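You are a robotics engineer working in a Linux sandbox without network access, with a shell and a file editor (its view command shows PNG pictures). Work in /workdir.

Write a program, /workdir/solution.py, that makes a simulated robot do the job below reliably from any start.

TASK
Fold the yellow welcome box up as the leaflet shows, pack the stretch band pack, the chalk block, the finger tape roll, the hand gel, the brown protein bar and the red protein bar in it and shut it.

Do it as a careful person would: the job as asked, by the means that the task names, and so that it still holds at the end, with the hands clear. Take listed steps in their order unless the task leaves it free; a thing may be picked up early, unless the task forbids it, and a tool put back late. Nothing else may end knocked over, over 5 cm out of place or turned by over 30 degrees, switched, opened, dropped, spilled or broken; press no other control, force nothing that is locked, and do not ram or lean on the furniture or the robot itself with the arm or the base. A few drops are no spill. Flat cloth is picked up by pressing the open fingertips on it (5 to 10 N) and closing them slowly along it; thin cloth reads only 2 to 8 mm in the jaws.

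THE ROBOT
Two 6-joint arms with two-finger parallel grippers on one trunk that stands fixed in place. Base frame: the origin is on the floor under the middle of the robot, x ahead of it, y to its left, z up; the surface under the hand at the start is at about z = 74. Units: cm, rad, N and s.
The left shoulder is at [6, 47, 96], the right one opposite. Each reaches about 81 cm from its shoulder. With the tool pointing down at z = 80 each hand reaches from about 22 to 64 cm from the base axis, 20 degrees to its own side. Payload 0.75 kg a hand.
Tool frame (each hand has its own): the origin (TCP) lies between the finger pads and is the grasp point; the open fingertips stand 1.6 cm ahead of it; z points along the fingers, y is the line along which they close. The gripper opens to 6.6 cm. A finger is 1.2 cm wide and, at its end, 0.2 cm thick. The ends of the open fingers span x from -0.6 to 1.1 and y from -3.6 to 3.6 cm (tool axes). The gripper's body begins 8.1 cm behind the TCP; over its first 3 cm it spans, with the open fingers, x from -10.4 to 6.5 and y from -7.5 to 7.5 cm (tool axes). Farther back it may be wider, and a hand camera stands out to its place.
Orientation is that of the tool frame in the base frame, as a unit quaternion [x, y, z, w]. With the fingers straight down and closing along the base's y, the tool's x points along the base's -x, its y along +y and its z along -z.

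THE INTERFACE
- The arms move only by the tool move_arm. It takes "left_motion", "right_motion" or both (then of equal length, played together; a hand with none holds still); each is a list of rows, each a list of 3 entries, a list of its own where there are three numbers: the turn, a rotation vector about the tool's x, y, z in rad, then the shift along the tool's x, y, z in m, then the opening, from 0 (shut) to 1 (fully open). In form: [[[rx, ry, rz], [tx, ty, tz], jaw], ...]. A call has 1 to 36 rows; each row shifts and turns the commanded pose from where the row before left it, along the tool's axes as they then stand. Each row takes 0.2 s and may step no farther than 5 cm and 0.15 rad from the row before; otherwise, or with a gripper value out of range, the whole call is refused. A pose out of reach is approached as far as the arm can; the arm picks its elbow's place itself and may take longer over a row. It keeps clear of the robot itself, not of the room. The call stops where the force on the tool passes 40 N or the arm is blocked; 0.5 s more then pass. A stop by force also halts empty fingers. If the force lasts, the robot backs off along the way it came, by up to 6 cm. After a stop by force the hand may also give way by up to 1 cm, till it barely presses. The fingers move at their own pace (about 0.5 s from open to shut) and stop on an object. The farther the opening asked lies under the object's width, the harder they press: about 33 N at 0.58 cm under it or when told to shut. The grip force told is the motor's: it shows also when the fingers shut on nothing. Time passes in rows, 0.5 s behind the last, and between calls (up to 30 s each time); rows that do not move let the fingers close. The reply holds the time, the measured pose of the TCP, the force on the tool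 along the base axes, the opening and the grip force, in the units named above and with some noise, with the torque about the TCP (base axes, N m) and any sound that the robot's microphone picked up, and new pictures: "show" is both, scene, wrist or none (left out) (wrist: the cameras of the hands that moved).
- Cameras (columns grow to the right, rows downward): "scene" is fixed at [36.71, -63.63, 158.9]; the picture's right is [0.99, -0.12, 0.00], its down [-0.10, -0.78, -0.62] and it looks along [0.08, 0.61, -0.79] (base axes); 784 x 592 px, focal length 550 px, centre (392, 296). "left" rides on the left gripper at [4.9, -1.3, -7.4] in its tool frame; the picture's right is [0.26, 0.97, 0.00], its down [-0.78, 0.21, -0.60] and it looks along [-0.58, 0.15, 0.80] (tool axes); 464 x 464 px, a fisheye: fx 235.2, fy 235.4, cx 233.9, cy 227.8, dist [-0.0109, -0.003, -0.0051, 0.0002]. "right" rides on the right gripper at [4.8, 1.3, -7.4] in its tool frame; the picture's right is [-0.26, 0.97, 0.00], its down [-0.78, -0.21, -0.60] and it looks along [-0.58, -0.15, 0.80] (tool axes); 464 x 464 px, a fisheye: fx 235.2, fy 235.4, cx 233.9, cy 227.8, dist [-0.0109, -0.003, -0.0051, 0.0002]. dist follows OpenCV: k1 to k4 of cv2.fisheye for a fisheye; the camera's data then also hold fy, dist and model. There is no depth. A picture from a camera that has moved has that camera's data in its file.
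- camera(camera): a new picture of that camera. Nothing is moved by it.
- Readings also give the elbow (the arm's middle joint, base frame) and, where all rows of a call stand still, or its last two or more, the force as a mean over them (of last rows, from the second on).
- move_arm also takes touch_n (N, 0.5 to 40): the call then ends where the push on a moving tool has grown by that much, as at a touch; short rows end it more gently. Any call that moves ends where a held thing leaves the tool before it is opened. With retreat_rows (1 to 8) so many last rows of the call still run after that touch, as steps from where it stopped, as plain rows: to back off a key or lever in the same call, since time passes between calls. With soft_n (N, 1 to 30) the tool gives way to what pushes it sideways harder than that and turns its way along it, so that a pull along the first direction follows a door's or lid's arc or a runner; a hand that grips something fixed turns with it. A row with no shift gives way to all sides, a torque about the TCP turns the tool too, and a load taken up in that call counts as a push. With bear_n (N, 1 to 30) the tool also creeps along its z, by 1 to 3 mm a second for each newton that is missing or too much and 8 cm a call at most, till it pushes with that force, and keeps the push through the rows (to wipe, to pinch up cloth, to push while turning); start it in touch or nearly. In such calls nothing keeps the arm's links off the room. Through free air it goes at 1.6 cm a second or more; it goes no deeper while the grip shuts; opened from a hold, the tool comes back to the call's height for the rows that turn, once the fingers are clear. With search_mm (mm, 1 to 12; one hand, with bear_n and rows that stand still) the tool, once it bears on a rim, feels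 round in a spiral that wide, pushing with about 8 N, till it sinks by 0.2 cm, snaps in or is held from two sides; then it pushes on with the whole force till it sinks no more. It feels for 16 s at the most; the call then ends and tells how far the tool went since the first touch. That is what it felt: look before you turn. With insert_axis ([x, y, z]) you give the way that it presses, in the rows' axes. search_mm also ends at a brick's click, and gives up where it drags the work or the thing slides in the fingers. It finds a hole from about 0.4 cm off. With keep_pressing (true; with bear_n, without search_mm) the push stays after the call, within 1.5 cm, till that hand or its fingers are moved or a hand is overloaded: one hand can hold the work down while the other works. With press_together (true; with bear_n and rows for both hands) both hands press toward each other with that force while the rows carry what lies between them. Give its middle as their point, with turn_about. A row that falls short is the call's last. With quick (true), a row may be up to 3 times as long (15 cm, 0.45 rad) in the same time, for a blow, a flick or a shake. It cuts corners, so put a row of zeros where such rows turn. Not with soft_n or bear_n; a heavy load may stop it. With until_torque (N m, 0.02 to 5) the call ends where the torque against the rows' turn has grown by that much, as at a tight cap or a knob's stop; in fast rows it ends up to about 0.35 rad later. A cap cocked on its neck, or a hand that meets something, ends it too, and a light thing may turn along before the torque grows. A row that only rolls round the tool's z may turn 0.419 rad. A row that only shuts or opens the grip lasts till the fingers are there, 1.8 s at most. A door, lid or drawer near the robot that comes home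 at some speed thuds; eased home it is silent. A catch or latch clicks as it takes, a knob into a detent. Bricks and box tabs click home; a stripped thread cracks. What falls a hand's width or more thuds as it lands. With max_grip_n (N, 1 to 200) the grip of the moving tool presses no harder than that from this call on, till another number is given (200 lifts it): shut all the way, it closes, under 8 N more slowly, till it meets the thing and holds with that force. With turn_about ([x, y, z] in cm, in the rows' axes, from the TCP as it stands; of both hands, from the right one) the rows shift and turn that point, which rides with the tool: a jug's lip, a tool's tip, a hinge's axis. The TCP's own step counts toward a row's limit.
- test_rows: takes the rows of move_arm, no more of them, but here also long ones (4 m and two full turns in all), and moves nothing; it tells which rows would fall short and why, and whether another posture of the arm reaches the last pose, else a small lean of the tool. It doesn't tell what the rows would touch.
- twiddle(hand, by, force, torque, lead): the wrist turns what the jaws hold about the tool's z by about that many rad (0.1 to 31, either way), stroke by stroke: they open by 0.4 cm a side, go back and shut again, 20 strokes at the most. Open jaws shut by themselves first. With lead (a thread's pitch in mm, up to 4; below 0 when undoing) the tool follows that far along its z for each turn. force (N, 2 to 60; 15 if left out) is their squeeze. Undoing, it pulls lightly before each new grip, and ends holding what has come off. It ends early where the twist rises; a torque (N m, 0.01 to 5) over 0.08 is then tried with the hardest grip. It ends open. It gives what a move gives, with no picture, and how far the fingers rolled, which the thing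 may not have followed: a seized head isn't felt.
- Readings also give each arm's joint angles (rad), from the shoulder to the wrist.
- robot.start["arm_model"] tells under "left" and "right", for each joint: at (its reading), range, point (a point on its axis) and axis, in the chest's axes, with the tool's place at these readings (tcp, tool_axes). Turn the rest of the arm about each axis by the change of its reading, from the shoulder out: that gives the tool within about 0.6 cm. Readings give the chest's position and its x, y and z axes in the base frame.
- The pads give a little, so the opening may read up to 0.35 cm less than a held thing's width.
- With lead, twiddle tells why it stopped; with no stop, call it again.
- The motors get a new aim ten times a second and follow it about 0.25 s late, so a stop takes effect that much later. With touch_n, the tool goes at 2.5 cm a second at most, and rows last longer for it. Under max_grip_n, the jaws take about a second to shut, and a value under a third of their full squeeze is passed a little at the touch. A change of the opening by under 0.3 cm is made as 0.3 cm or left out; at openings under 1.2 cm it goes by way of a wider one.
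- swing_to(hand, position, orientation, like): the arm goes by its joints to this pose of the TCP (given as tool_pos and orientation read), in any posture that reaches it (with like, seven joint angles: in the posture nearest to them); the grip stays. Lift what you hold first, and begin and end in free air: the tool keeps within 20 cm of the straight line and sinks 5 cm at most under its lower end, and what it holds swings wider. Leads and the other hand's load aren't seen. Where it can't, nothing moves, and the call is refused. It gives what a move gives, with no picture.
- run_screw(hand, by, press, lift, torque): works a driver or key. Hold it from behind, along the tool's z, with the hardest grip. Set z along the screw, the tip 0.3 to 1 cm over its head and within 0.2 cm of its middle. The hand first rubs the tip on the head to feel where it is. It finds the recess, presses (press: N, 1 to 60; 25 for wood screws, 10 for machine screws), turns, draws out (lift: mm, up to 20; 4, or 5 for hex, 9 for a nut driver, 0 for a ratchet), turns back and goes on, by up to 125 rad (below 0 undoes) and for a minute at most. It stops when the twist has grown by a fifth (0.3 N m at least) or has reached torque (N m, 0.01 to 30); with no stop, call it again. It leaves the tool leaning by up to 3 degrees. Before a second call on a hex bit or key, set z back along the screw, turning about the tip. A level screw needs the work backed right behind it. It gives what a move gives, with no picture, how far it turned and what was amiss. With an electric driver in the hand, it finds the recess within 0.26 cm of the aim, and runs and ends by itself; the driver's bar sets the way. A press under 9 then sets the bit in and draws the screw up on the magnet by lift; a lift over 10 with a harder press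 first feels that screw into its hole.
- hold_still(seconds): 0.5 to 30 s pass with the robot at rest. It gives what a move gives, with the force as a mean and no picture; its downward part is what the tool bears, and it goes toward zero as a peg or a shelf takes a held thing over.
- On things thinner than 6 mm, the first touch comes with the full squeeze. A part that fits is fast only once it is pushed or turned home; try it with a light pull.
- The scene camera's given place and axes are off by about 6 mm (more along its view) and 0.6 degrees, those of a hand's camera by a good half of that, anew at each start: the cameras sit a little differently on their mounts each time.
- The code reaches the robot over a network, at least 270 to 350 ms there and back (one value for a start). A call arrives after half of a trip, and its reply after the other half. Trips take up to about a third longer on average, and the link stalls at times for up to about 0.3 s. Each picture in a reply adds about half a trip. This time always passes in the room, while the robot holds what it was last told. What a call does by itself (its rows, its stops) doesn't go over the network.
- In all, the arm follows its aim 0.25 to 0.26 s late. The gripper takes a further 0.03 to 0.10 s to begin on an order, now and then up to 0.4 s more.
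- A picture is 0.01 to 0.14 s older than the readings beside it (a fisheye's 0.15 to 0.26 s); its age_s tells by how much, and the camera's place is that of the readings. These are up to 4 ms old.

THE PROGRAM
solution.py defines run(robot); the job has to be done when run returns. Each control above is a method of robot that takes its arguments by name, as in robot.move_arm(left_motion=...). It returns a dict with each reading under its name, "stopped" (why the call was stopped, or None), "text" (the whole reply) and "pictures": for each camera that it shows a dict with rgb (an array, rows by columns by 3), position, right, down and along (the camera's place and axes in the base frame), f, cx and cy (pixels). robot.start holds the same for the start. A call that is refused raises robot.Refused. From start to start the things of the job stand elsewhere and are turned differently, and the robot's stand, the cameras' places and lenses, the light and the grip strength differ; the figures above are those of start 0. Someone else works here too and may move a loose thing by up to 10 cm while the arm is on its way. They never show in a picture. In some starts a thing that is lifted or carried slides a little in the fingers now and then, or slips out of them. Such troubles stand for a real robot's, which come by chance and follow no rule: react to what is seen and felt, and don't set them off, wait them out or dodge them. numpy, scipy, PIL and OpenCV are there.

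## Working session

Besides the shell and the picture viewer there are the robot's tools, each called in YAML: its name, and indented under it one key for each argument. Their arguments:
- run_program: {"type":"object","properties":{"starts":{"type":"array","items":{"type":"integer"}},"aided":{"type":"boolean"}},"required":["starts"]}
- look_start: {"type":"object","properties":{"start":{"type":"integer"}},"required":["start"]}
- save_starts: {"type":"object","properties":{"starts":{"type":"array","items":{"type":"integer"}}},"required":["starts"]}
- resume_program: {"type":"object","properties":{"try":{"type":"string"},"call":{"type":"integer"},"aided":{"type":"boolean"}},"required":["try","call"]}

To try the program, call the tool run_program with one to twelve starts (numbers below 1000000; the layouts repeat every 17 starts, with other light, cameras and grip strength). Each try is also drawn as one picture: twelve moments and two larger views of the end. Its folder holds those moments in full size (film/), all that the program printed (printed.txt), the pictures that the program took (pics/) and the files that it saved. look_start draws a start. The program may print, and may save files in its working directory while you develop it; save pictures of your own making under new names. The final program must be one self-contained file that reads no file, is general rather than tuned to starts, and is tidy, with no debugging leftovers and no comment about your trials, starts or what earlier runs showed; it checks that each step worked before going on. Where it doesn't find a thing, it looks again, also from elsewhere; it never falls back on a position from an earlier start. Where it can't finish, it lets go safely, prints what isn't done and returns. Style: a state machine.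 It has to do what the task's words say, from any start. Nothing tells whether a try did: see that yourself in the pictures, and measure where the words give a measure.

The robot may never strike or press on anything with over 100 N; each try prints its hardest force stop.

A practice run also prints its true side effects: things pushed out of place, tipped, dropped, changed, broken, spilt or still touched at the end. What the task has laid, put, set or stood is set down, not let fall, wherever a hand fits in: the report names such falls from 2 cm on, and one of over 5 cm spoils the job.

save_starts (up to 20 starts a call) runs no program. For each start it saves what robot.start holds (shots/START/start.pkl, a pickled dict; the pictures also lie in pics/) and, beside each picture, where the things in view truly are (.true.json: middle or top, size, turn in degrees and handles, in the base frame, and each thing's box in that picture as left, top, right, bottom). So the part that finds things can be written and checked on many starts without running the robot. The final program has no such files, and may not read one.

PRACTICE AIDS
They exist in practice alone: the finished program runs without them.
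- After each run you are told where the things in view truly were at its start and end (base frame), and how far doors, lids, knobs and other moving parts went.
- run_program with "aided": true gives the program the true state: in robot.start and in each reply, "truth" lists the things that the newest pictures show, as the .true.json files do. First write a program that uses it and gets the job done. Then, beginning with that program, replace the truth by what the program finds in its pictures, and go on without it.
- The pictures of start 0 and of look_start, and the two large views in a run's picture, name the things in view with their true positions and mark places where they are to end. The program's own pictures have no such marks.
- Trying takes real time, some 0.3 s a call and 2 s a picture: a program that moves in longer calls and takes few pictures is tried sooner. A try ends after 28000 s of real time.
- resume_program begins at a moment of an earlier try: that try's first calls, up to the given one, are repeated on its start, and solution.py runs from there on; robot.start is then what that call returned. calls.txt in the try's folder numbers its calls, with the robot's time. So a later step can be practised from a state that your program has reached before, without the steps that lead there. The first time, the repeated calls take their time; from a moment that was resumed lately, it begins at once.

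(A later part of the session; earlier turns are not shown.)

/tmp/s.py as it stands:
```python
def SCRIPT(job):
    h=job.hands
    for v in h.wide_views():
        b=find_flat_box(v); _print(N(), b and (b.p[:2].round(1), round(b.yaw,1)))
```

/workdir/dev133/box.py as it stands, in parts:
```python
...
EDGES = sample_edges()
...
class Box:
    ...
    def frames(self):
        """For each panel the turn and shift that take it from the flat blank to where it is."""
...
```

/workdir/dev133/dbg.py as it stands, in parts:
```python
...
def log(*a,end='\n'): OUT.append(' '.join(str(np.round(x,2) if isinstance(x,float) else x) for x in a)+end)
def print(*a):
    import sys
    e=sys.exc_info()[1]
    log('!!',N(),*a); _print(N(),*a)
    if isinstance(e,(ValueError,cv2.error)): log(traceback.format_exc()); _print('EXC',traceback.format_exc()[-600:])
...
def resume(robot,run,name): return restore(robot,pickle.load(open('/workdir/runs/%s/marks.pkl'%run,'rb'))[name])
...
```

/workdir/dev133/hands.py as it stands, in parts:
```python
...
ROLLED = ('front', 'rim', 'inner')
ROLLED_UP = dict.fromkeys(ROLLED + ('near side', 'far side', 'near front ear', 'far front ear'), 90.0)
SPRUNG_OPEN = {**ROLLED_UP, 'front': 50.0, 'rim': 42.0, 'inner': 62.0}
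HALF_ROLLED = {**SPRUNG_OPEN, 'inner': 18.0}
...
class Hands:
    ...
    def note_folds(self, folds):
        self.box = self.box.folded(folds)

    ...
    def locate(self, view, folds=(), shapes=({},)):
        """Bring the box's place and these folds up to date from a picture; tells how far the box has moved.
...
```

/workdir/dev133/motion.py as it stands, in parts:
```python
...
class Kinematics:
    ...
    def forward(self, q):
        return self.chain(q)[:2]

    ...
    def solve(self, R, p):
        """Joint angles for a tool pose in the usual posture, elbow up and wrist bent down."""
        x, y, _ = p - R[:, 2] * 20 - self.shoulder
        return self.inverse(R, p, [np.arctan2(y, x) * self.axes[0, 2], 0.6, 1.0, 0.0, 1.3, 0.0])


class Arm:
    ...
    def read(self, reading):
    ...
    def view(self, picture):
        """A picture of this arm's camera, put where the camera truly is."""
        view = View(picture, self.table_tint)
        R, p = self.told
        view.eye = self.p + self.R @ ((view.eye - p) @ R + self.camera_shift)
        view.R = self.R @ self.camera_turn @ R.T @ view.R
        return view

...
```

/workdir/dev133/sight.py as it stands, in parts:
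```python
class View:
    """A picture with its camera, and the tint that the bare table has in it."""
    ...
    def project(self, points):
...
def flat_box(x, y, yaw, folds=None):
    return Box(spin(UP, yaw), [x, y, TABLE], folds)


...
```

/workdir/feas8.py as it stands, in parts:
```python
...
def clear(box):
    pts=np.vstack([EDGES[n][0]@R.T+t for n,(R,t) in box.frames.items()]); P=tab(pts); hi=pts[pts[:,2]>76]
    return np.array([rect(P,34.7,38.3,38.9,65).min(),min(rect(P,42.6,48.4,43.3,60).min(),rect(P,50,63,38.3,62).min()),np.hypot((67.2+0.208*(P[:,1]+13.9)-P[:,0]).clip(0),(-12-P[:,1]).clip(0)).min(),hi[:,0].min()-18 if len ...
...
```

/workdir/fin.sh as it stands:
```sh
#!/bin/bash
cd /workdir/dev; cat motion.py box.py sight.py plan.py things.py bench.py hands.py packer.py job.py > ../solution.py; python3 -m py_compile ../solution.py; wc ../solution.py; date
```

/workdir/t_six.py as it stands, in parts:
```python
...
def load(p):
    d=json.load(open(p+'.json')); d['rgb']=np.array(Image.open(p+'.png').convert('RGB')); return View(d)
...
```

```bash
cd /workdir && sed -n '385,462p' runs/133_start227/calls.txt | tr '\n' ';'; echo; cat runs/133_start227/pics/439_left.json | head -c 900; echo; sed -n '385,414p' runs/134_start227/calls.txt | tr '\n' ';'; ls runs/134_start227/pics/*.png | xargs -n1 basename | sort -n | tail -50 | tr '\n' ' '
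```

```text
385 938.7 s move_arm;386 940.0 s move_arm;387 941.0 s move_arm;388 942.7 s move_arm;389 951.4 s move_arm;390 952.7 s move_arm;391 955.3 s move_arm;392 957.3 s move_arm;393 960.4 s move_arm;394 962.9 s move_arm;395 965.4 s move_arm;396 967.3 s move_arm;397 969.2 s move_arm;398 971.4 s move_arm;399 972.9 s move_arm;400 974.0 s swing_to;401 975.3 s move_arm;402 976.4 s swing_to;403 979.2 s move_arm;404 982.5 s move_arm;405 983.5 s move_arm;406 986.0 s move_arm;407 987.1 s move_arm;408 989.0 s move_arm;409 990.1 s move_arm;410 993.0 s move_arm;411 994.9 s move_arm;412 996.1 s move_arm;413 999.8 s move_arm;414 1000.9 s move_arm;415 1003.0 s move_arm;416 1004.2 s move_arm;417 1007.5 s move_arm;418 1008.5 s move_arm;419 1012.8 s move_arm;420 1015.7 s move_arm;421 1016.8 s move_arm;422 1018.5 s move_arm;423 1020.4 s move_arm;424 1022.9 s move_arm;425 1024.8 s move_arm;426 1029.0 s move_arm;427 1030.9 s move_arm;428 1032.0 s move_arm;429 1034.7 s move_arm;430 1039.0 s move_arm;431 1041.5 s move_arm;432 1042.5 s move_arm;433 1044.3 s move_arm;434 1046.0 s move_arm;435 1048.5 s move_arm;436 1050.5 s move_arm;437 1052.4 s move_arm;438 1053.4 s move_arm;439 1055.3 s move_arm;440 1057.2 s move_arm;441 1058.3 s move_arm;442 1060.0 s move_arm;443 1061.7 s move_arm;444 1064.2 s move_arm;445 1066.0 s move_arm;446 1067.9 s move_arm;447 1069.1 s move_arm;448 1071.0 s move_arm;449 1072.8 s move_arm;450 1073.9 s move_arm;451 1075.6 s move_arm;452 1077.3 s move_arm;453 1079.8 s move_arm;454 1081.7 s move_arm;455 1083.6 s move_arm;456 1084.7 s move_arm;457 1090.2 s move_arm;458 1093.8 s move_arm;459 1096.0 s move_arm;460 1097.3 s move_arm;461 1098.4 s move_arm;462 1101.3 s move_arm;
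{"position": [32.13, 21.48, 95.61], "right": [-0.2489, 0.8299, -0.4994], "down": [0.7795, 0.4775, 0.4052], "along": [0.5748, -0.2884, -0.7658], "f": 235.2, "cx": 233.9, "cy": 227.8, "fy": 235.4, "dist": [-0.0109, -0.003, -0.0051, 0.0002], "model": "fisheye", "age_s": 0.2}
385 938.8 s move_arm;386 940.2 s move_arm;387 942.8 s move_arm;388 945.2 s move_arm;389 948.2 s move_arm;390 950.8 s move_arm;391 953.2 s move_arm;392 954.6 s move_arm;393 960.2 s move_arm;394 963.0 s move_arm;395 965.6 s move_arm;396 967.2 s move_arm;397 968.7 s move_arm;398 971.3 s move_arm;399 979.8 s move_arm;400 981.3 s move_arm;401 984.3 s move_arm;402 986.4 s move_arm;403 988.6 s move_arm;404 991.9 s move_arm;405 994.2 s move_arm;406 997.4 s move_arm;407 1000.3 s move_arm;408 1002.5 s move_arm;409 1004.7 s move_arm;410 1007.5 s move_arm;411 1009.5 s move_arm;412 1012.7 s move_arm;413 1016.3 s move_arm;414 1017.8 s move_arm;442_right.png 442_scene.png 443_right.png 443_scene.png 444_right.png 444_scene.png 445_left.png 445_scene.png 446_right.png 446_scene.png 447_right.png 447_scene.png 448_right.png 448_scene.png 449_left.png 449_scene.png 450_left.png 450_scene.png 451_left.png 451_scene.png 452_left.png 452_scene.png 453_right.png 453_scene.png 454_left.png 454_scene.png 455_left.png 455_scene.png 456_left.png 456_scene.png 457_left.png 457_scene.png 458_left.png 458_scene.png 459_left.png 459_scene.png 460_left.png 460_scene.png 461_left.png 461_scene.png 462_left.png 462_scene.png 463_left.png 463_scene.png 464_right.png 464_scene.png 465_left.png 465_scene.png 466_left.png 466_scene.png 
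```

```bash
cd /workdir && cat > solution.py <<'EOF'
def run(robot):
    s=robot.start
    print(s['text'][:900]); print(s['stopped'])
    r=robot.move_arm(left_motion=[[[0,0,0],[0,0,0],0.0]],right_motion=[[[0,0,0],[0,0,0],0.0]],show='both')
    for t in r['truth']:
        if 'box' in t['name']: print(t['name'],t['centre'],t['yaw'],t.get('tilt'),t.get('now'))
EOF
```

```text
(no output)
```

resume_program:
  try: "133_start227"
  call: 394
  aided: true

```text
start 227: the program crashed; ended at 965 s after 1 calls; force stops 2, the hardest at 48 N; side effects: wb box inner is still touched; picture: runs/135_start227/film.png
truly, at the start (base frame, cm): yellow welcome box middle [27.8, -27.5, 74.1], turned 130.0 degrees; stretch band pack middle [58.0, 0.4, 75.0], turned -52.0 degrees; yellow welcome box inside top [27.7, -27.6, 74.3], turned 130.0 degrees; chalk block middle [53.7, -7.7, 75.1], turned -145.0 degrees; finger tape roll middle [64.0, -9.6, 75.2], turned -128.0 degrees; hand gel middle [52.1, -18.4, 75.0], turned -43.0 degrees; brown protein bar middle [38.8, -1.3, 74.9], turned -34.0 degrees; red protein bar middle [45.5, 1.5, 74.9], turned -38.0 degrees; box leaflet middle [59.5, -46.1, 87.3], turned -146.0 degrees; yellow welcome box left side middle [36.4, -37.7, 74.1], turned to 0.0 degrees (shut 90.0, open 0.0); yellow welcome box left front ear middle [45.0, -30.5, 74.1], turned to -0.0 degrees (shut 90.0, open 0.0); yellow welcome box right front ear middle [27.8, -10.0, 74.1], turned to -0.0 degrees (shut 90.0, open 0.0); yellow welcome box left back ear middle [27.8, -45.0, 74.1], turned to 0.0 degrees (shut 90.0, open 0.0); yellow welcome box front wall middle [36.5, -20.1, 74.1], turned to -0.0 degrees (shut 90.0, open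 0.0); yellow welcome box wall top middle [38.9, -18.1, 74.1], turned to -0.0 degrees (shut 90.0, open 0.0); yellow welcome box inner wall middle [41.2, -16.2, 74.1], turned to -0.0 degrees (shut 90.0, open 0.0)
truly, at the end (base frame, cm): yellow welcome box middle [37.8, -5.2, 74.1], turned -177.0 degrees; yellow welcome box inside top [37.8, -5.4, 74.3], turned -177.0 degrees; chalk block middle [39.5, -74.3, 75.1], turned 136.0 degrees; finger tape roll middle [34.2, -69.5, 75.2], turned 159.0 degrees; hand gel middle [29.3, -64.7, 75.0], turned -44.0 degrees; red protein bar middle [52.4, 18.4, 74.9], turned 6.0 degrees; yellow welcome box wall top middle [37.3, 4.3, 79.7], turned to 78.5 degrees (shut 90.0, open 0.0); yellow welcome box inner wall middle [37.5, 1.4, 80.4], turned to 10.9 degrees (shut 90.0, open 0.0); yellow welcome box front wall middle [37.3, 4.0, 76.9], turned to 77.3 degrees (shut 90.0, open 0.0); yellow welcome box left front ear middle [45.1, 3.5, 76.9], turned to 90.0 degrees (shut 90.0, open 0.0); yellow welcome box right front ear middle [29.7, 2.7, 76.9], turned to 89.9 degrees (shut 90.0, open 0.0); yellow welcome box right back ear middle [30.6, -14.0, 76.9], turned to 88.7 degrees (shut 90.0, open 0.0); yellow welcome box left back ear middle [46.0, -13.2, 76.9], turned to 87.8 degrees (shut 90.0, open 0.0); yellow welcome box back wall middle [38.4, -16.7, 74.1], turned to -0.0 degrees (shut 90.0, open 0.0); yellow welcome box left side middle [48.5, -4.7, 76.9], turned to 90.2 degrees (shut 90.0, open 0.0); yellow welcome box right side middle [27.2, -5.8, 76.9], turned to 90.2 degrees (shut 90.0, open 0.0)
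truly, parts that move: yellow welcome box left side turns from 90 (shut) to 0 (open) degrees: 0 at the start, 0 to 154.2 on the way, 90.2 at the end; yellow welcome box left front ear turns from 90 (shut) to 0 (open) degrees: -0 at the start, -56.1 to 151 on the way, 90 at the end; yellow welcome box right front ear turns from 90 (shut) to 0 (open) degrees: -0 at the start, -56.3 to 150.7 on the way, 89.9 at the end; yellow welcome box left back ear turns from 90 (shut) to 0 (open) degrees: 0 at the start, -56 to 148.9 on the way, 87.8 at the end; yellow welcome box front wall turns from 90 (shut) to 0 (open) degrees: -0 at the start, -0.1 to 90.6 on the way, 77.3 at the end; yellow welcome box wall top turns from 90 (shut) to 0 (open) degrees: -0 at the start, -0.2 to 83 on the way, 78.5 at the end; yellow welcome box inner wall turns from 90 (shut) to 0 (open) degrees: -0 at the start, -0 to 24.1 on the way, 10.9 at the end; yellow welcome box right side turns from 90 (shut) to 0 (open) degrees: 0 at the start, 0 to 154.2 on the way, 90.2 at the end
time_s: 962.9
left_tool_pos: [37.93, 3.87, 81.66]
left_orientation: [-0.002, 0.999, -0.035, 0.03]
left_wrist_force: [0.4, -0.5, 5.5]
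left_mean force: [-0.03, -0.12, 5.7]
left_torque: [0.07, 0.13, -0.01]
left_opening: 0.0
left_gripper_force: 16.7
left_joint angles: [0.935, 0.74, 0.0, 1.264, -0.007, 1.047, 0.944]
left_elbow: [20.6, 27.19, 114.1]
right_tool_pos: [38.2, -13.31, 88.19]
right_orientation: [-0.427, 0.89, 0.158, 0.031]
right_wrist_force: [1.5, 1.4, 0.3]
right_mean force: [0.89, 0.93, 0.24]
right_torque: [0.0, 0.09, 0.02]
right_opening: 0.0
right_gripper_force: 17.9
right_joint angles: [0.684, 0.401, 0.0, 1.662, 0.356, 0.972, -0.398]
right_elbow: [19.32, -36.1, 121.31]
left joints allow a turn about the tool's z of: [4.014, -2.094]
chest position: [-0.0, 0.01, 95.99]
chest axes: [[1.0, 0.0, 0.0001], [0.0, 1.0, 0.0], [-0.0001, 0.0, 1.0]]
stops so far: 2, the hardest at 48 N
None
yellow welcome box [37.8, -5.2, 74.1] -177.0 0 None
Traceback (most recent call last):
  File "solution.py", line 6, in run
    if 'box' in t['name']: print(t['name'],t['centre'],t['yaw'],t.get('tilt'),t.get('now'))
                                           ~^^^^^^^^^^
KeyError: 'centre'
```

```bash
cd /workdir && ./fin.sh >/dev/null; cat dev/sight.py | sed -n 1,175p; python3 - <<'EOF'
import cv2,numpy as np
a=cv2.imread('/workdir/runs/133_start227/film/07_951s.png'); print(a.shape)
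import glob
fs=sorted(glob.glob('/workdir/runs/135_start227/pics/*.png')); print(fs[-4:])
b=[cv2.resize(cv2.imread(f),None,fx=592/cv2.imread(f).shape[0],fy=592/cv2.imread(f).shape[0]) for f in fs if 'left' in f][-1]
c=cv2.imread('/workdir/runs/133_start227/pics/439_left.png'); c=cv2.resize(c,(592,592))
a=cv2.resize(a,(784,592))[200:592,300:692]; a=cv2.resize(a,(592,592))
cv2.imwrite('/workdir/v/a.png',np.hstack([c,a,b]))
EOF
```

```text
class View:
    """A picture with its camera, and the tint that the bare table has in it."""

    def __init__(self, picture, table=(0, 0, 0)):
        self.rgb, self.table = np.asarray(picture['rgb']), table
        self.eye = np.array(picture['position'], float)
        self.R = Rotation.from_matrix(np.stack([picture[k] for k in ('right', 'down', 'along')], 1)).as_matrix()
        self.focal = np.array([picture['f'], picture.get('fy', picture['f'])])
        self.centre = np.array([picture['cx'], picture['cy']])
        self.lens = picture['dist'] if picture.get('model') == 'fisheye' else None
        self.smooth = cv2.GaussianBlur(self.rgb.astype(np.float32), (0, 0), 0.8)
        self.light = self.smooth[..., :2].mean(-1)

    @cached_property
    def tint(self):
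        """How much redder, bluer and lighter than the table each pixel is, as logarithms."""
        r, g, b = np.moveaxis(np.log(self.smooth + 4), -1, 0)
        return np.stack([r - g, b - g, g], -1) - np.float32(self.table)

    @cached_property
    def card(self):
        """+1 where a pixel shows card, -1 where it shows something else, 0 where it is too dark to tell."""
        r, g, b = np.moveaxis(self.smooth, -1, 0) + 1
        yellow = np.clip((0.52 - b / self.light.clip(1)) / 0.1, -1, 1)
        yellow = np.minimum(yellow, np.clip((0.19 - np.abs(g / r - 0.8)) / 0.05, -1, 1))
        return (yellow * np.clip((self.light - 45) / 25, 0, 1)).astype(np.float32)

    def bend(self, angle):
        return angle * (1 + sum(k * angle ** (2 * n + 2) for n, k in enumerate(self.lens)))

    def project(self, points):
        d = (points - self.eye) @ self.R
        r = np.maximum(np.linalg.norm(d[..., :2], axis=-1), 1e-9)
        if self.lens is None:
            scale = 1 / np.maximum(d[..., 2], 1e-3)
        else:
            scale = self.bend(np.minimum(np.arctan2(r, d[..., 2]), 1.5)) / r
        return self.centre + self.focal * d[..., :2] * scale[..., None]

    def rays(self, pixels):
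        xy = (pixels - self.centre) / self.focal
        r = np.maximum(np.linalg.norm(xy, axis=-1), 1e-9)
        angle = np.arctan(r) if self.lens is None else np.minimum(r, 1.4)
        for _ in range(0 if self.lens is None else 5):
            angle = np.minimum(angle + r - self.bend(angle), 1.5)
        return np.concatenate([xy * (np.sin(angle) / r)[..., None], np.cos(angle)[..., None]], -1) @ self.R.T

    def shows(self, pixels, margin=4):
        inside = ((pixels > margin) & (pixels < np.array(self.light.shape[::-1]) - margin)).all(-1)
        return inside if self.lens is None else inside & (np.linalg.norm(pixels - self.centre, axis=-1) < 245 - margin)

    def past_stand(self, points):
        """Whether the robot's stand leaves the way to each point free."""
        rise = np.clip((STAND_TOP - points[..., 2]) / np.maximum(self.eye[2] - points[..., 2], 0.1), 0, 1)
        return points[..., 0] + np.minimum((self.eye[0] - points[..., 0]) * rise, 0) > STAND_FRONT

    @staticmethod
    def sample(image, pixels):
        pixels = pixels.astype(np.float32)
        return cv2.remap(image, pixels[..., 0], pixels[..., 1], cv2.INTER_LINEAR)


def table_tint(views, box):
    """The bare table's tint around the box."""
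    around = np.array([box(u, v) for u in np.arange(-20, 20) for v in np.arange(-30, 25)])[None]
    tints = []
    for view in views:
        pixels = view.project(around)
        bare = (view.sample(view.card, pixels) < -0.9) & (view.sample(view.light, pixels) > 80)
        tints.append(view.sample(view.tint, pixels)[bare & view.shows(pixels) & view.past_stand(around)])
    return np.median(np.vstack(tints), 0)


def outline_in(view, box):
    """The points of the box's outline that a view shows against its surroundings, and the panels they belong to."""
    frames = box.frames
    points, outward = [], []
    for name, (R, t) in frames.items():
        flat, normals, _ = EDGES[name]
        facing = np.sign(((view.eye - t) @ R)[2] - CARD / 2)
        points.append((flat + UP * facing * CARD / 2) @ R.T + t)
        outward.append(normals @ R.T)
    points, outward = np.vstack(points), np.vstack(outward)
    along = np.vstack([np.cross(EDGES[name][1], UP) @ R.T for name, (R, t) in frames.items()])
    pixels = view.project(points)
    tangent = view.project(points + along * 0.05) - pixels
    size = np.linalg.norm(tangent, axis=1).clip(1e-6)
    normal = tangent[:, ::-1] * [1, -1] / size[:, None]
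    normal *= np.sign(((view.project(points + outward * 0.05) - pixels) * normal).sum(1))[:, None]
    keep = view.shows(pixels) & view.past_stand(points)
    for offset, covered in ((7, False), (3, False), (-5, True)):
        keep &= np.isfinite(box.depth(view.eye, view.rays(pixels + normal * offset))) == covered
    return points[keep], pixels[keep], normal[keep], np.minimum(size[keep] / 0.4, 1.5), EDGE_OWNERS[keep]


def match_outline(view, pixels, normal, reach):
    """How far along each normal the card ends in the picture, and how clearly."""
    width = max(3, reach // 3)
    steps = np.arange(-reach - width, reach + width + 1)
    line = pixels[:, None] + normal[:, None] * steps[:, None]
    profile = view.sample(view.card, line) * view.shows(line, 0)
    total = np.c_[np.zeros(len(pixels)), np.cumsum(profile, 1)]
    at = np.arange(width, len(steps) - width)
    inside, outside = (total[:, at] - total[:, at - width]) / width, (total[:, at + width + 1] - total[:, at + 1]) / width
    score = (inside - outside) / 2
    best = np.argmax(score - 0.25 * (steps[at] / reach) ** 2, 1).clip(1, len(at) - 2)
    rows = np.arange(len(pixels))
    before, here, after = (score[rows, best + k] for k in (-1, 0, 1))
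    fine = np.clip(0.5 * (before - after) / np.minimum(before - 2 * here + after, -1e-3), -0.5, 0.5)
    return steps[at][best] + fine, np.clip((here - 0.55) / 0.25, 0, 1)


LOOSE = (2.0, 2.0, 1.5, 0.06, 0.06, 0.1)
ON_TABLE = (2.0, 2.0, 0.1, 0.004, 0.004, 0.15)


def fit_outline(view, box, spread=ON_TABLE, reaches=(40, 30, 22, 15, 10, 7, 5, 4, 4), slack=MappingProxyType({})):
    """Move the box, and bend its folds within their slack in degrees, till its outline lies on the one in the picture.

    Also gives the share of the outline that agrees, and the covariance."""
    prior = np.r_[spread, np.radians(list(slack.values()))]
    moved = np.zeros(len(prior))
    for reach in reaches:
        points, pixels, normal, size, owners = outline_in(view, box)
        if len(points) < 10:
            return box, 0.0, np.diag(prior ** 2)
        miss, clear = match_outline(view, pixels, normal, reach)
        slope = np.stack([((view.project(points + e * 0.01) - pixels) * normal).sum(1) for e in np.eye(3)], 1) / 0.01
        bends = [np.cross(points - Hinge(box, name).middle, slope) @ Hinge(box, name).axis
                 * np.isin(owners, carried_by(name)) for name in slack]
        J, step = np.column_stack([slope, np.cross(points - box.p, slope), *bends]), np.zeros(len(prior))
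        for scale in (reach, reach / 2, reach / 4):
            weight = clear * size / (1 + ((miss - J @ step) / scale) ** 2) ** 2 / (8 * scale ** 2)
            H = J.T @ (J * weight[:, None]) + np.diag(prior ** -2)
            step = np.linalg.solve(H, J.T @ (weight * miss) - moved / prior ** 2)
        moved += step
        box = Box(rot(step[3:6]) @ box.R, box.p + step[:3], box.folds)
        box = box.folded({name: box.folds[name] + bend for name, bend in zip(slack, np.degrees(step[6:]))})
    seen = np.abs(view.sample(view.card, np.stack([pixels - normal * 5, pixels + normal * 5])).prod(0)) > 0.5
    agree = (clear > 0.3) & (np.abs(miss) < 2.5)
    return box, (agree & seen).sum() / max(seen.sum(), 10), np.linalg.inv(H)


def silhouette(view, box, names):
    mask = np.zeros(view.light.shape, np.uint8)
    for name, face in product(names, (-1, 1)):
        R, t = box.frames[name]
        pixels = view.project((EDGES[name][0] + UP * face * CARD * 0.4) @ R.T + t)
        cv2.fillPoly(mask, [np.round(pixels * 8).astype(np.int32)], 1, shift=3)
    return mask


def measure_fold(view, box, name):
    """The fold's angle that best explains the picture; where the picture cannot tell, the one nearest to the model's."""
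    moving = carried_by(name)
    open_ground = view.card * (1 - silhouette(view, box, set(PANELS) - set(moving)))
    least, angles = min(box.folds[name], 0.0), box.folds[name] + np.arange(-120, 121, 1.5)
    angles = angles[(angles > least - 1.5) & (angles < 104)]
    scores = [(open_ground * silhouette(view, box.folded({name: angle}), moving)).sum() for angle in angles]
    return max(least, angles[np.argmax(scores - 5 * np.abs(angles - box.folds[name]))])


def search_box(view, box, span, turn):
    """The place on the table, within span cm and turn degrees of the box's, that best explains the card in a view."""
    inside, outside = [], []
    for name, (R, t) in box.frames.items():
        points, normals, crease = (part[::4] for part in EDGES[name])
        if PANELS[name].width > 2:
            inside.append((points - normals * 1.1) @ R.T + t)
            outside.append((points + normals * 1.3)[~crease] @ R.T + t)
    inside, outside = np.vstack(inside), np.vstack(outside)
    bare = outside[~np.isfinite(box.depth(view.eye, outside - view.eye))]
    steps = np.arange(-span, span + 0.1, 1.5)
(400, 640, 3)
['/workdir/runs/135_start227/pics/449_left.png', '/workdir/runs/135_start227/pics/449_right.png', '/workdir/runs/135_start227/pics/449_scene.png']
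```

View /workdir/v/a.png

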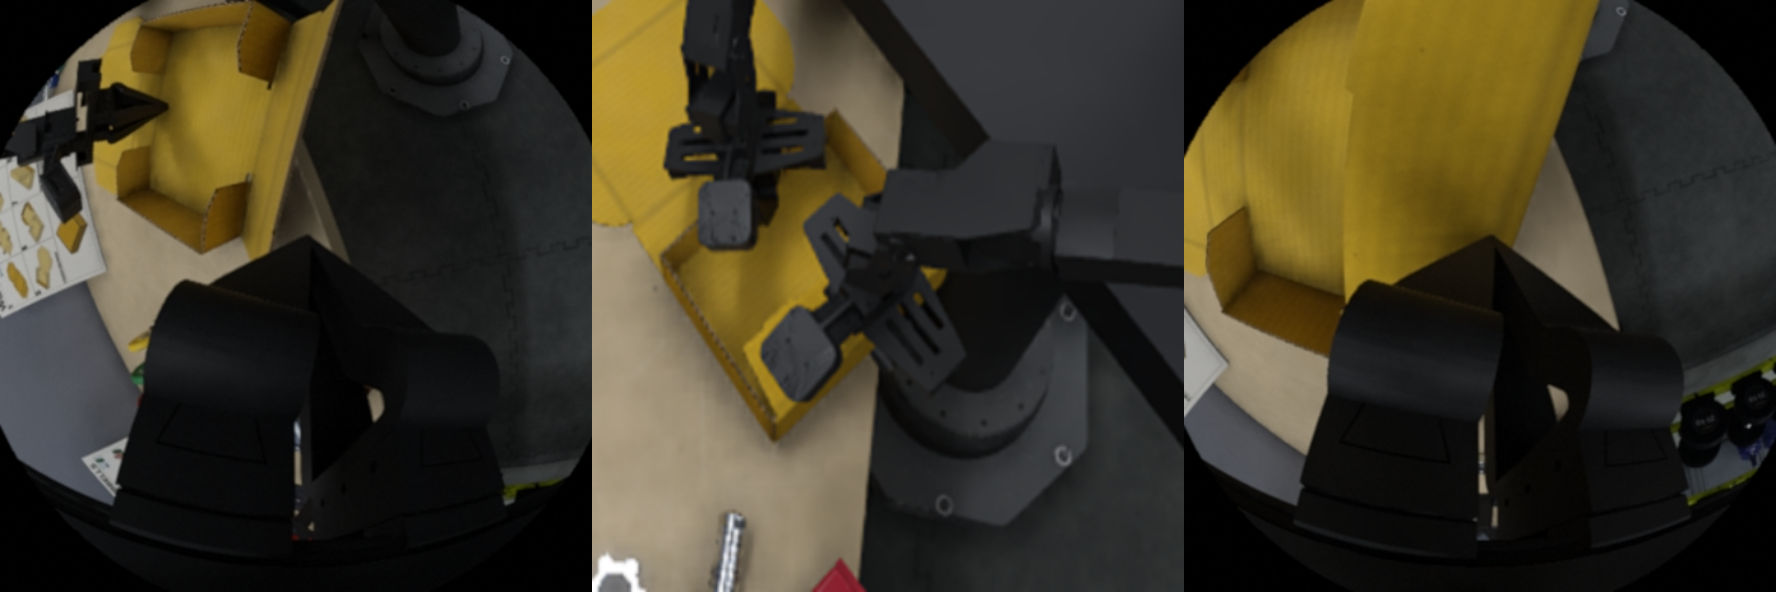

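```bash
cd /workdir && cat > off.py <<'EOF'
import sys,json,pickle,glob
src=''.join(open('/workdir/dev/%s.py'%n).read() for n in 'motion box sight plan things bench hands packer job dbg'.split())
exec(compile(src,'sol','exec'))
class R0:
    start={}; Refused=RuntimeError
def job_at(run,mark): return resume(R0,run,mark)
def pic(run,name):
    d=json.load(open('/workdir/runs/%s/pics/%s.json'%(run,name))); d['rgb']=cv2.imread('/workdir/runs/%s/pics/%s.png'%(run,name))[...,::-1].copy(); return d
MOUNT={}
def view_of(job,run,name,ref):
    side=name.split('_')[1]; arm=getattr(job,side); d=pic(run,name)
    if (ref,side) not in MOUNT:
        L=pickle.load(open('/workdir/runs/%s/log.pkl'%ref,'rb'))[0]; v=View(L['pictures'][side]); R=Rotation.from_quat(L[side+'_orientation']).as_matrix()
        MOUNT[ref,side]=(R.T@v.R,(v.eye-L[side+'_tool_pos'])@R)
    Rm,pm=MOUNT[ref,side]; v=View(d); R=v.R@Rm.T; p=v.eye-R@pm
    arm.told=(R,p); arm.q_now=arm.kin.solve(R,p)[0]+arm.offset; arm.R,arm.p=arm.kin.forward(arm.q_now)
    return arm.view(d)
def flush(): sys.stdout.write(''.join(OUT)); OUT.clear()
def draw(view,box):
    im=np.ascontiguousarray(view.rgb[...,::-1]); im=cv2.resize(im,None,fx=1.3,fy=1.3)
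    for name,(R,t) in box.frames.items():
        for q in view.project(EDGES[name][0]@R.T+t): cv2.circle(im,tuple(int(c) for c in q*1.3),1,(255,0,255) if name in ROLLED else (255,255,0),-1)
    return im
EOF
cat > t1.py <<'EOF'
exec(open('off.py').read())
job=job_at('134_start227','roll_front'); h=job.hands; ims=[]
print_=_print
h.box=flat_box(36.2,-10.3,-18,h.box.folds)
for n,guess in (('418_right',None),('425_right',(39,-1.5,-3)),('428_right',None),('434_right',(37,-3.5,4)),('439_left',None)):
    if guess: h.box=flat_box(*guess,h.box.folds)
    v=view_of(job,'133_start227',n,'134_start227'); log(n,end=''); h.locate(v)
    if n[:3] in('434','439'): ims.append(draw(v,h.box))
h.note_folds(ROLLED_UP)
before=dict(h.box.folds); before.update(front=43,rim=0,inner=18)
v=view_of(job,'133_start227','458_left','134_start227')
h.locate(v,['front'],[before,ROLLED_UP,SPRUNG_OPEN,HALF_ROLLED]); ims.append(draw(v,h.box)); log(dict(h.box.folds))
flush(); cv2.imwrite('v/a.png',np.hstack(ims))
EOF
python3 t1.py
```

```text
418_right#363   V [ 36.12 -10.82] -19.8 q 0.66 0.62 0.66 0.65 0.64 0.55 {} T None 
425_right#363   V [39.15 -1.55] -5.2 q 0.69 0.69 0.67 0.69 0.66 0.74 {} T None 
428_right#363   V [38.59 -1.81] -3.9 q 0.61 0.64 0.62 0.63 0.68 0.61 {} T None 
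434_right#363   V [37.44 -3.49] 2.5 q 0.98 {} T None 
439_left#363   V [36.8  -3.18] 2.5 q 0.71 0.15 0.71 0.09 0.2 0.03 {} T None 
#363   V [37.52 -5.79] 2.0 q 0.48 0.75 0.79 0.75 0.31 0.25 0.34 0.74 0.65 0.67 0.35 0.57 0.94 0.81 0.79 0.78 0.78 0.81 0.68 0.81 0.87 0.8 0.84 0.82 {'front': 92, 'inner': 90} T None 
{'base': 0.0, 'front': np.float64(91.5), 'rim': 90.0, 'inner': 90.0, 'back': 0.0, 'lid': 0.0, 'tuck': 0.0, 'near side': 90.0, 'near wing': 0.0, 'near tab': 0.0, 'near front ear': 90.0, 'near back ear': np.float64(88.2), 'far side': 90.0, 'far wing': 0.0, 'far tab': 0.0, 'far front ear': 90.0, 'far back ear': np.float64(94.2)}
```

View /workdir/v/a.png

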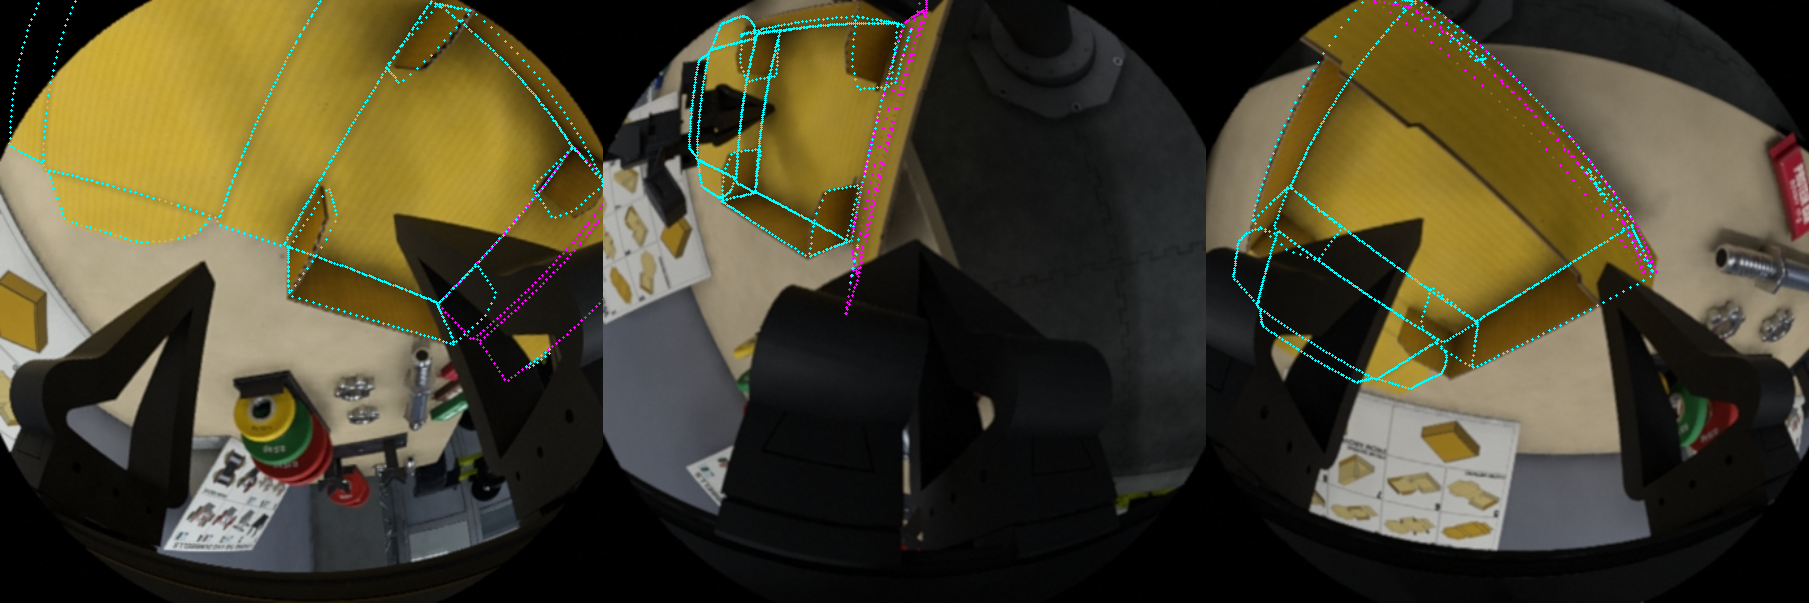

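```bash
cd /workdir && cat > t2.py <<'EOF'
import glob,re,numpy as np
rows=[]
for f in sorted(glob.glob('runs/*/dbg.txt'),key=lambda f:int(f.split('/')[1].split('_')[0])):
    n=int(f.split('/')[1].split('_')[0])
    if n<100: continue
    L=open(f).read().split('\n'); seq=[]; out=[]
    for l in L:
        m=re.match(r'#\d+ (roll_front|clamp_front) l d \[(.*?)\] F \[(.*?)\] op (\S+)',l)
        if m: seq.append((m[1],[float(x) for x in m[2].split()],[float(x) for x in m[3].split()],float(m[4])))
        elif 'STOP' in l and seq: seq.append(('STOP',))
        elif ' V ' in l and "'inner'" in l and seq:
            r=[s for s in seq if s[0]=='roll_front']; c=[s for s in seq if s[0]=='clamp_front']
            q=l.split(' q ')[1].split('{')[0].split()
            print(f[5:-8].ljust(14),' '.join('dy%5.2f dz%5.2f Fz%3.0f'%(s[1][1],s[1][2],s[2][2]) for s in r[1:]),'| op',' '.join('%.2f'%s[3] for s in c[1:-4:2]),'STOP'*any(s[0]=='STOP' for s in seq),'| q',' '.join(q[1:8:2]),len(q),l.split('{')[1].split('}')[0].replace("'",''))
            seq=[]
EOF
python3 t2.py | tail -90
```

```text
110_start167   dy 0.06 dz-0.07 Fz 11 dy 0.19 dz-0.47 Fz  7 | op 1.98 0.84 STOP | q 0.85 0.98 0.88 0.8 8 front: 88, inner: 90
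110_start165   dy-0.01 dz-0.16 Fz 12 dy 0.19 dz-0.70 Fz  6 | op 0.81  | q 0.81 0.98 0.86 0.81 8 front: 88, inner: 90
110_start156   dy 0.14 dz 0.03 Fz 13 dy 0.32 dz-0.53 Fz  7 | op 0.82  | q 0.86 0.89 0.87 0.79 8 front: 86, inner: 62
110_start160   dy 0.04 dz 0.19 Fz 15 dy 0.38 dz-0.82 Fz  5 | op 0.83  | q 0.88 0.92 0.9 0.79 8 front: 88, inner: 62
110_start157   dy-0.04 dz 0.03 Fz 13 dy 0.29 dz-0.43 Fz  8 | op 0.84  | q 0.83 0.98 0.87 0.91 8 front: 88, inner: 90
110_start163   dy 0.18 dz 0.20 Fz 14 dy 0.29 dz-0.55 Fz  7 | op 1.07 0.82  | q 0.84 0.89 0.9 0.8 8 front: 89, inner: 62
110_start166   dy 0.25 dz-0.08 Fz 12 dy 0.43 dz-0.60 Fz  7 | op 1.92 0.84  | q 0.84 0.91 0.97 0.79 8 front: 88, inner: 62
110_start158   dy 0.03 dz 0.04 Fz 13 dy 0.21 dz-0.38 Fz  7 | op 0.82  | q 0.85 0.98 0.91 0.77 8 front: 88, inner: 90
110_start161   dy 0.12 dz 0.00 Fz 13 dy 0.17 dz-0.36 Fz  7 | op 0.82  | q 0.85 1.0 0.87 0.82 8 front: 88, inner: 90
110_start164   dy 0.22 dz-0.26 Fz 12 dy 0.32 dz-0.57 Fz  9 | op 0.82  | q 0.77 0.91 0.86 0.77 8 front: 96, inner: 90
110_start162   dy 0.33 dz 0.11 Fz 15 dy 0.39 dz-0.70 Fz  6 | op 0.84  | q 0.89 0.92 0.99 0.82 8 front: 88, inner: 62
110_start155   dy-0.08 dz 0.20 Fz 14 dy 0.11 dz-0.24 Fz  8 | op 1.45 0.85  | q 0.83 0.88 0.9 0.79 8 front: 88, inner: 62
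119_start6     dy 0.91 dz 1.09 Fz 26 dy-0.38 dz 3.84 Fz 33 | op 0.00 STOP | q 0.0 0.0 0.0 0.0 24 front: 75, inner: 90
121_start6     dy 0.35 dz 0.20 Fz 14 dy 0.27 dz-0.33 Fz  7 | op 0.85  | q 0.57 0.99 0.92 0.84 8 front: 88, inner: 90
123_start74    dy 0.15 dz-0.02 Fz 13 dy 0.19 dz-0.42 Fz  8 | op 0.84  | q 0.87 0.99 0.88 0.87 8 front: 88, inner: 90
123_start181   dy 0.12 dz-0.23 Fz 11 dy 0.15 dz-0.30 Fz  7 | op 0.82  | q 0.85 0.97 0.78 0.83 8 front: 87, inner: 90
123_start187   dy 0.10 dz 0.44 Fz 18 dy 0.02 dz-0.38 Fz  8 | op 0.83  | q 0.85 0.98 0.8 0.79 8 front: 88, inner: 90
123_start183   dy 0.10 dz 0.09 Fz 16 dy 0.32 dz-0.81 Fz  8 | op 0.81  | q 0.86 0.89 0.91 0.77 8 front: 86, inner: 62
123_start57    dy 0.44 dz 0.18 Fz 17 dy 0.24 dz-0.40 Fz  8 | op 2.03 0.99  | q 0.79 0.99 0.92 0.83 8 front: 88, inner: 90
123_start180   dy 0.28 dz-0.30 Fz 12 dy 0.25 dz-0.52 Fz  8 | op 0.83  | q 0.77 0.99 0.79 0.81 8 front: 88, inner: 90
123_start23    dy 0.15 dz 0.22 Fz 14 dy 0.18 dz-0.17 Fz  9 | op 0.82  | q 0.82 1.0 0.91 0.81 8 front: 90, inner: 90
123_start185   dy 0.13 dz-0.11 Fz 12 dy 0.00 dz 0.00 Fz  2 | op 1.72 0.82 STOP | q 0.84 0.92 0.91 0.78 8 front: 88, inner: 62
123_start182   dy 0.08 dz 0.01 Fz 12 dy 0.17 dz-0.51 Fz  5 | op 0.83  | q 0.78 0.99 0.9 0.79 8 front: 88, inner: 90
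125_start91    dy 0.30 dz 0.06 Fz 16 dy 0.20 dz-0.42 Fz  6 | op 0.84  | q 0.83 0.99 0.7 0.84 8 front: 88, inner: 90
125_start57    dy 0.09 dz 0.16 Fz 15 dy 0.09 dz-0.27 Fz  7 | op 2.35 1.28 0.84  | q 0.76 0.99 0.87 0.89 8 front: 88, inner: 90
125_start184   dy 0.13 dz-0.14 Fz 11 dy 0.17 dz-0.42 Fz  7 | op 0.84  | q 0.82 0.97 0.87 0.81 8 front: 87, inner: 90
125_start23    dy 0.38 dz 0.24 Fz 15 dy 0.21 dz-0.19 Fz  8 | op 0.82  | q 0.83 0.98 0.67 0.84 8 front: 88, inner: 90
125_start40    dy 0.38 dz 0.10 Fz 13 dy 0.23 dz 0.01 Fz  7 | op 0.84  | q 0.79 0.99 0.88 0.8 8 front: 88, inner: 90
125_start74    dy 0.18 dz-0.03 Fz 12 dy 0.07 dz-0.24 Fz  7 | op 0.84  | q 0.85 0.98 0.73 0.84 8 front: 88, inner: 90
125_start108   dy 0.47 dz 0.35 Fz 16 dy 0.11 dz-0.02 Fz  6 | op 0.82  | q 0.81 0.99 0.87 0.91 8 front: 88, inner: 90
125_start186   dy 0.20 dz-0.19 Fz 11 dy 0.11 dz-0.31 Fz  6 | op 0.81  | q 0.89 0.99 0.9 0.81 8 front: 88, inner: 90
127_start57    dy 0.23 dz 0.16 Fz 15 dy 0.23 dz-0.37 Fz  6 | op 2.00 0.84  | q 0.83 0.99 0.95 0.95 8 front: 88, inner: 90
127_start189   dy-0.07 dz-0.09 Fz 13 dy 0.39 dz-0.91 Fz  5 | op 0.82  | q 0.9 0.96 0.92 0.81 8 front: 94, inner: 90
127_start40    dy 0.17 dz 0.29 Fz 15 dy 0.10 dz-0.30 Fz  7 | op 0.81  | q 0.87 0.99 0.97 0.91 8 front: 88, inner: 90
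127_start188   dy 0.17 dz 0.19 Fz 15 dy 0.10 dz-0.39 Fz  8 | op 1.66 0.83  | q 0.92 0.94 0.97 0.94 8 front: 89, inner: 62
127_start125   dy 0.33 dz 0.20 Fz 16 dy 0.21 dz-0.25 Fz  6 | op 2.05 0.82  | q 0.8 0.99 0.99 0.85 8 front: 88, inner: 90
127_start190   dy 0.27 dz 0.26 Fz 15 dy 0.10 dz-0.34 Fz  8 | op 0.83  | q 0.85 0.88 0.69 0.81 8 front: 98, inner: 90
127_start194   dy 0.20 dz 0.08 Fz 15 dy 0.14 dz-0.47 Fz  6 | op 0.81  | q 0.84 0.99 0.8 0.82 8 front: 88, inner: 90
127_start192   dy 0.29 dz 0.04 Fz 11 dy 0.55 dz-0.78 Fz  5 | op 1.43 0.84  | q 0.89 0.93 0.87 0.8 8 front: 94, inner: 90
127_start23    dy 0.41 dz 0.17 Fz 16 dy 0.13 dz-0.21 Fz  7 | op 0.82  | q 0.72 0.99 0.68 0.84 8 front: 88, inner: 90
127_start191   dy 0.19 dz 0.02 Fz 12 dy 0.29 dz-0.31 Fz  6 | op 2.10 0.84  | q 0.82 0.98 0.96 0.79 8 front: 88, inner: 90
134_start142   dy 0.17 dz 0.20 Fz 18 dy 0.33 dz-0.39 Fz  7 | op 0.81  | q 0.83 0.99 0.9 0.86 8 front: 88, inner: 90
134_start159   dy 0.29 dz 0.21 Fz 16 dy 0.35 dz-0.31 Fz  4 | op 0.82  | q 0.76 0.99 0.68 0.82 8 front: 88, inner: 90
134_start227   dy 0.30 dz 0.20 Fz 16 dy 0.28 dz-0.48 Fz  6 | op 1.98 0.83  | q 0.68 1.0 0.92 0.84 8 front: 88, inner: 90
```

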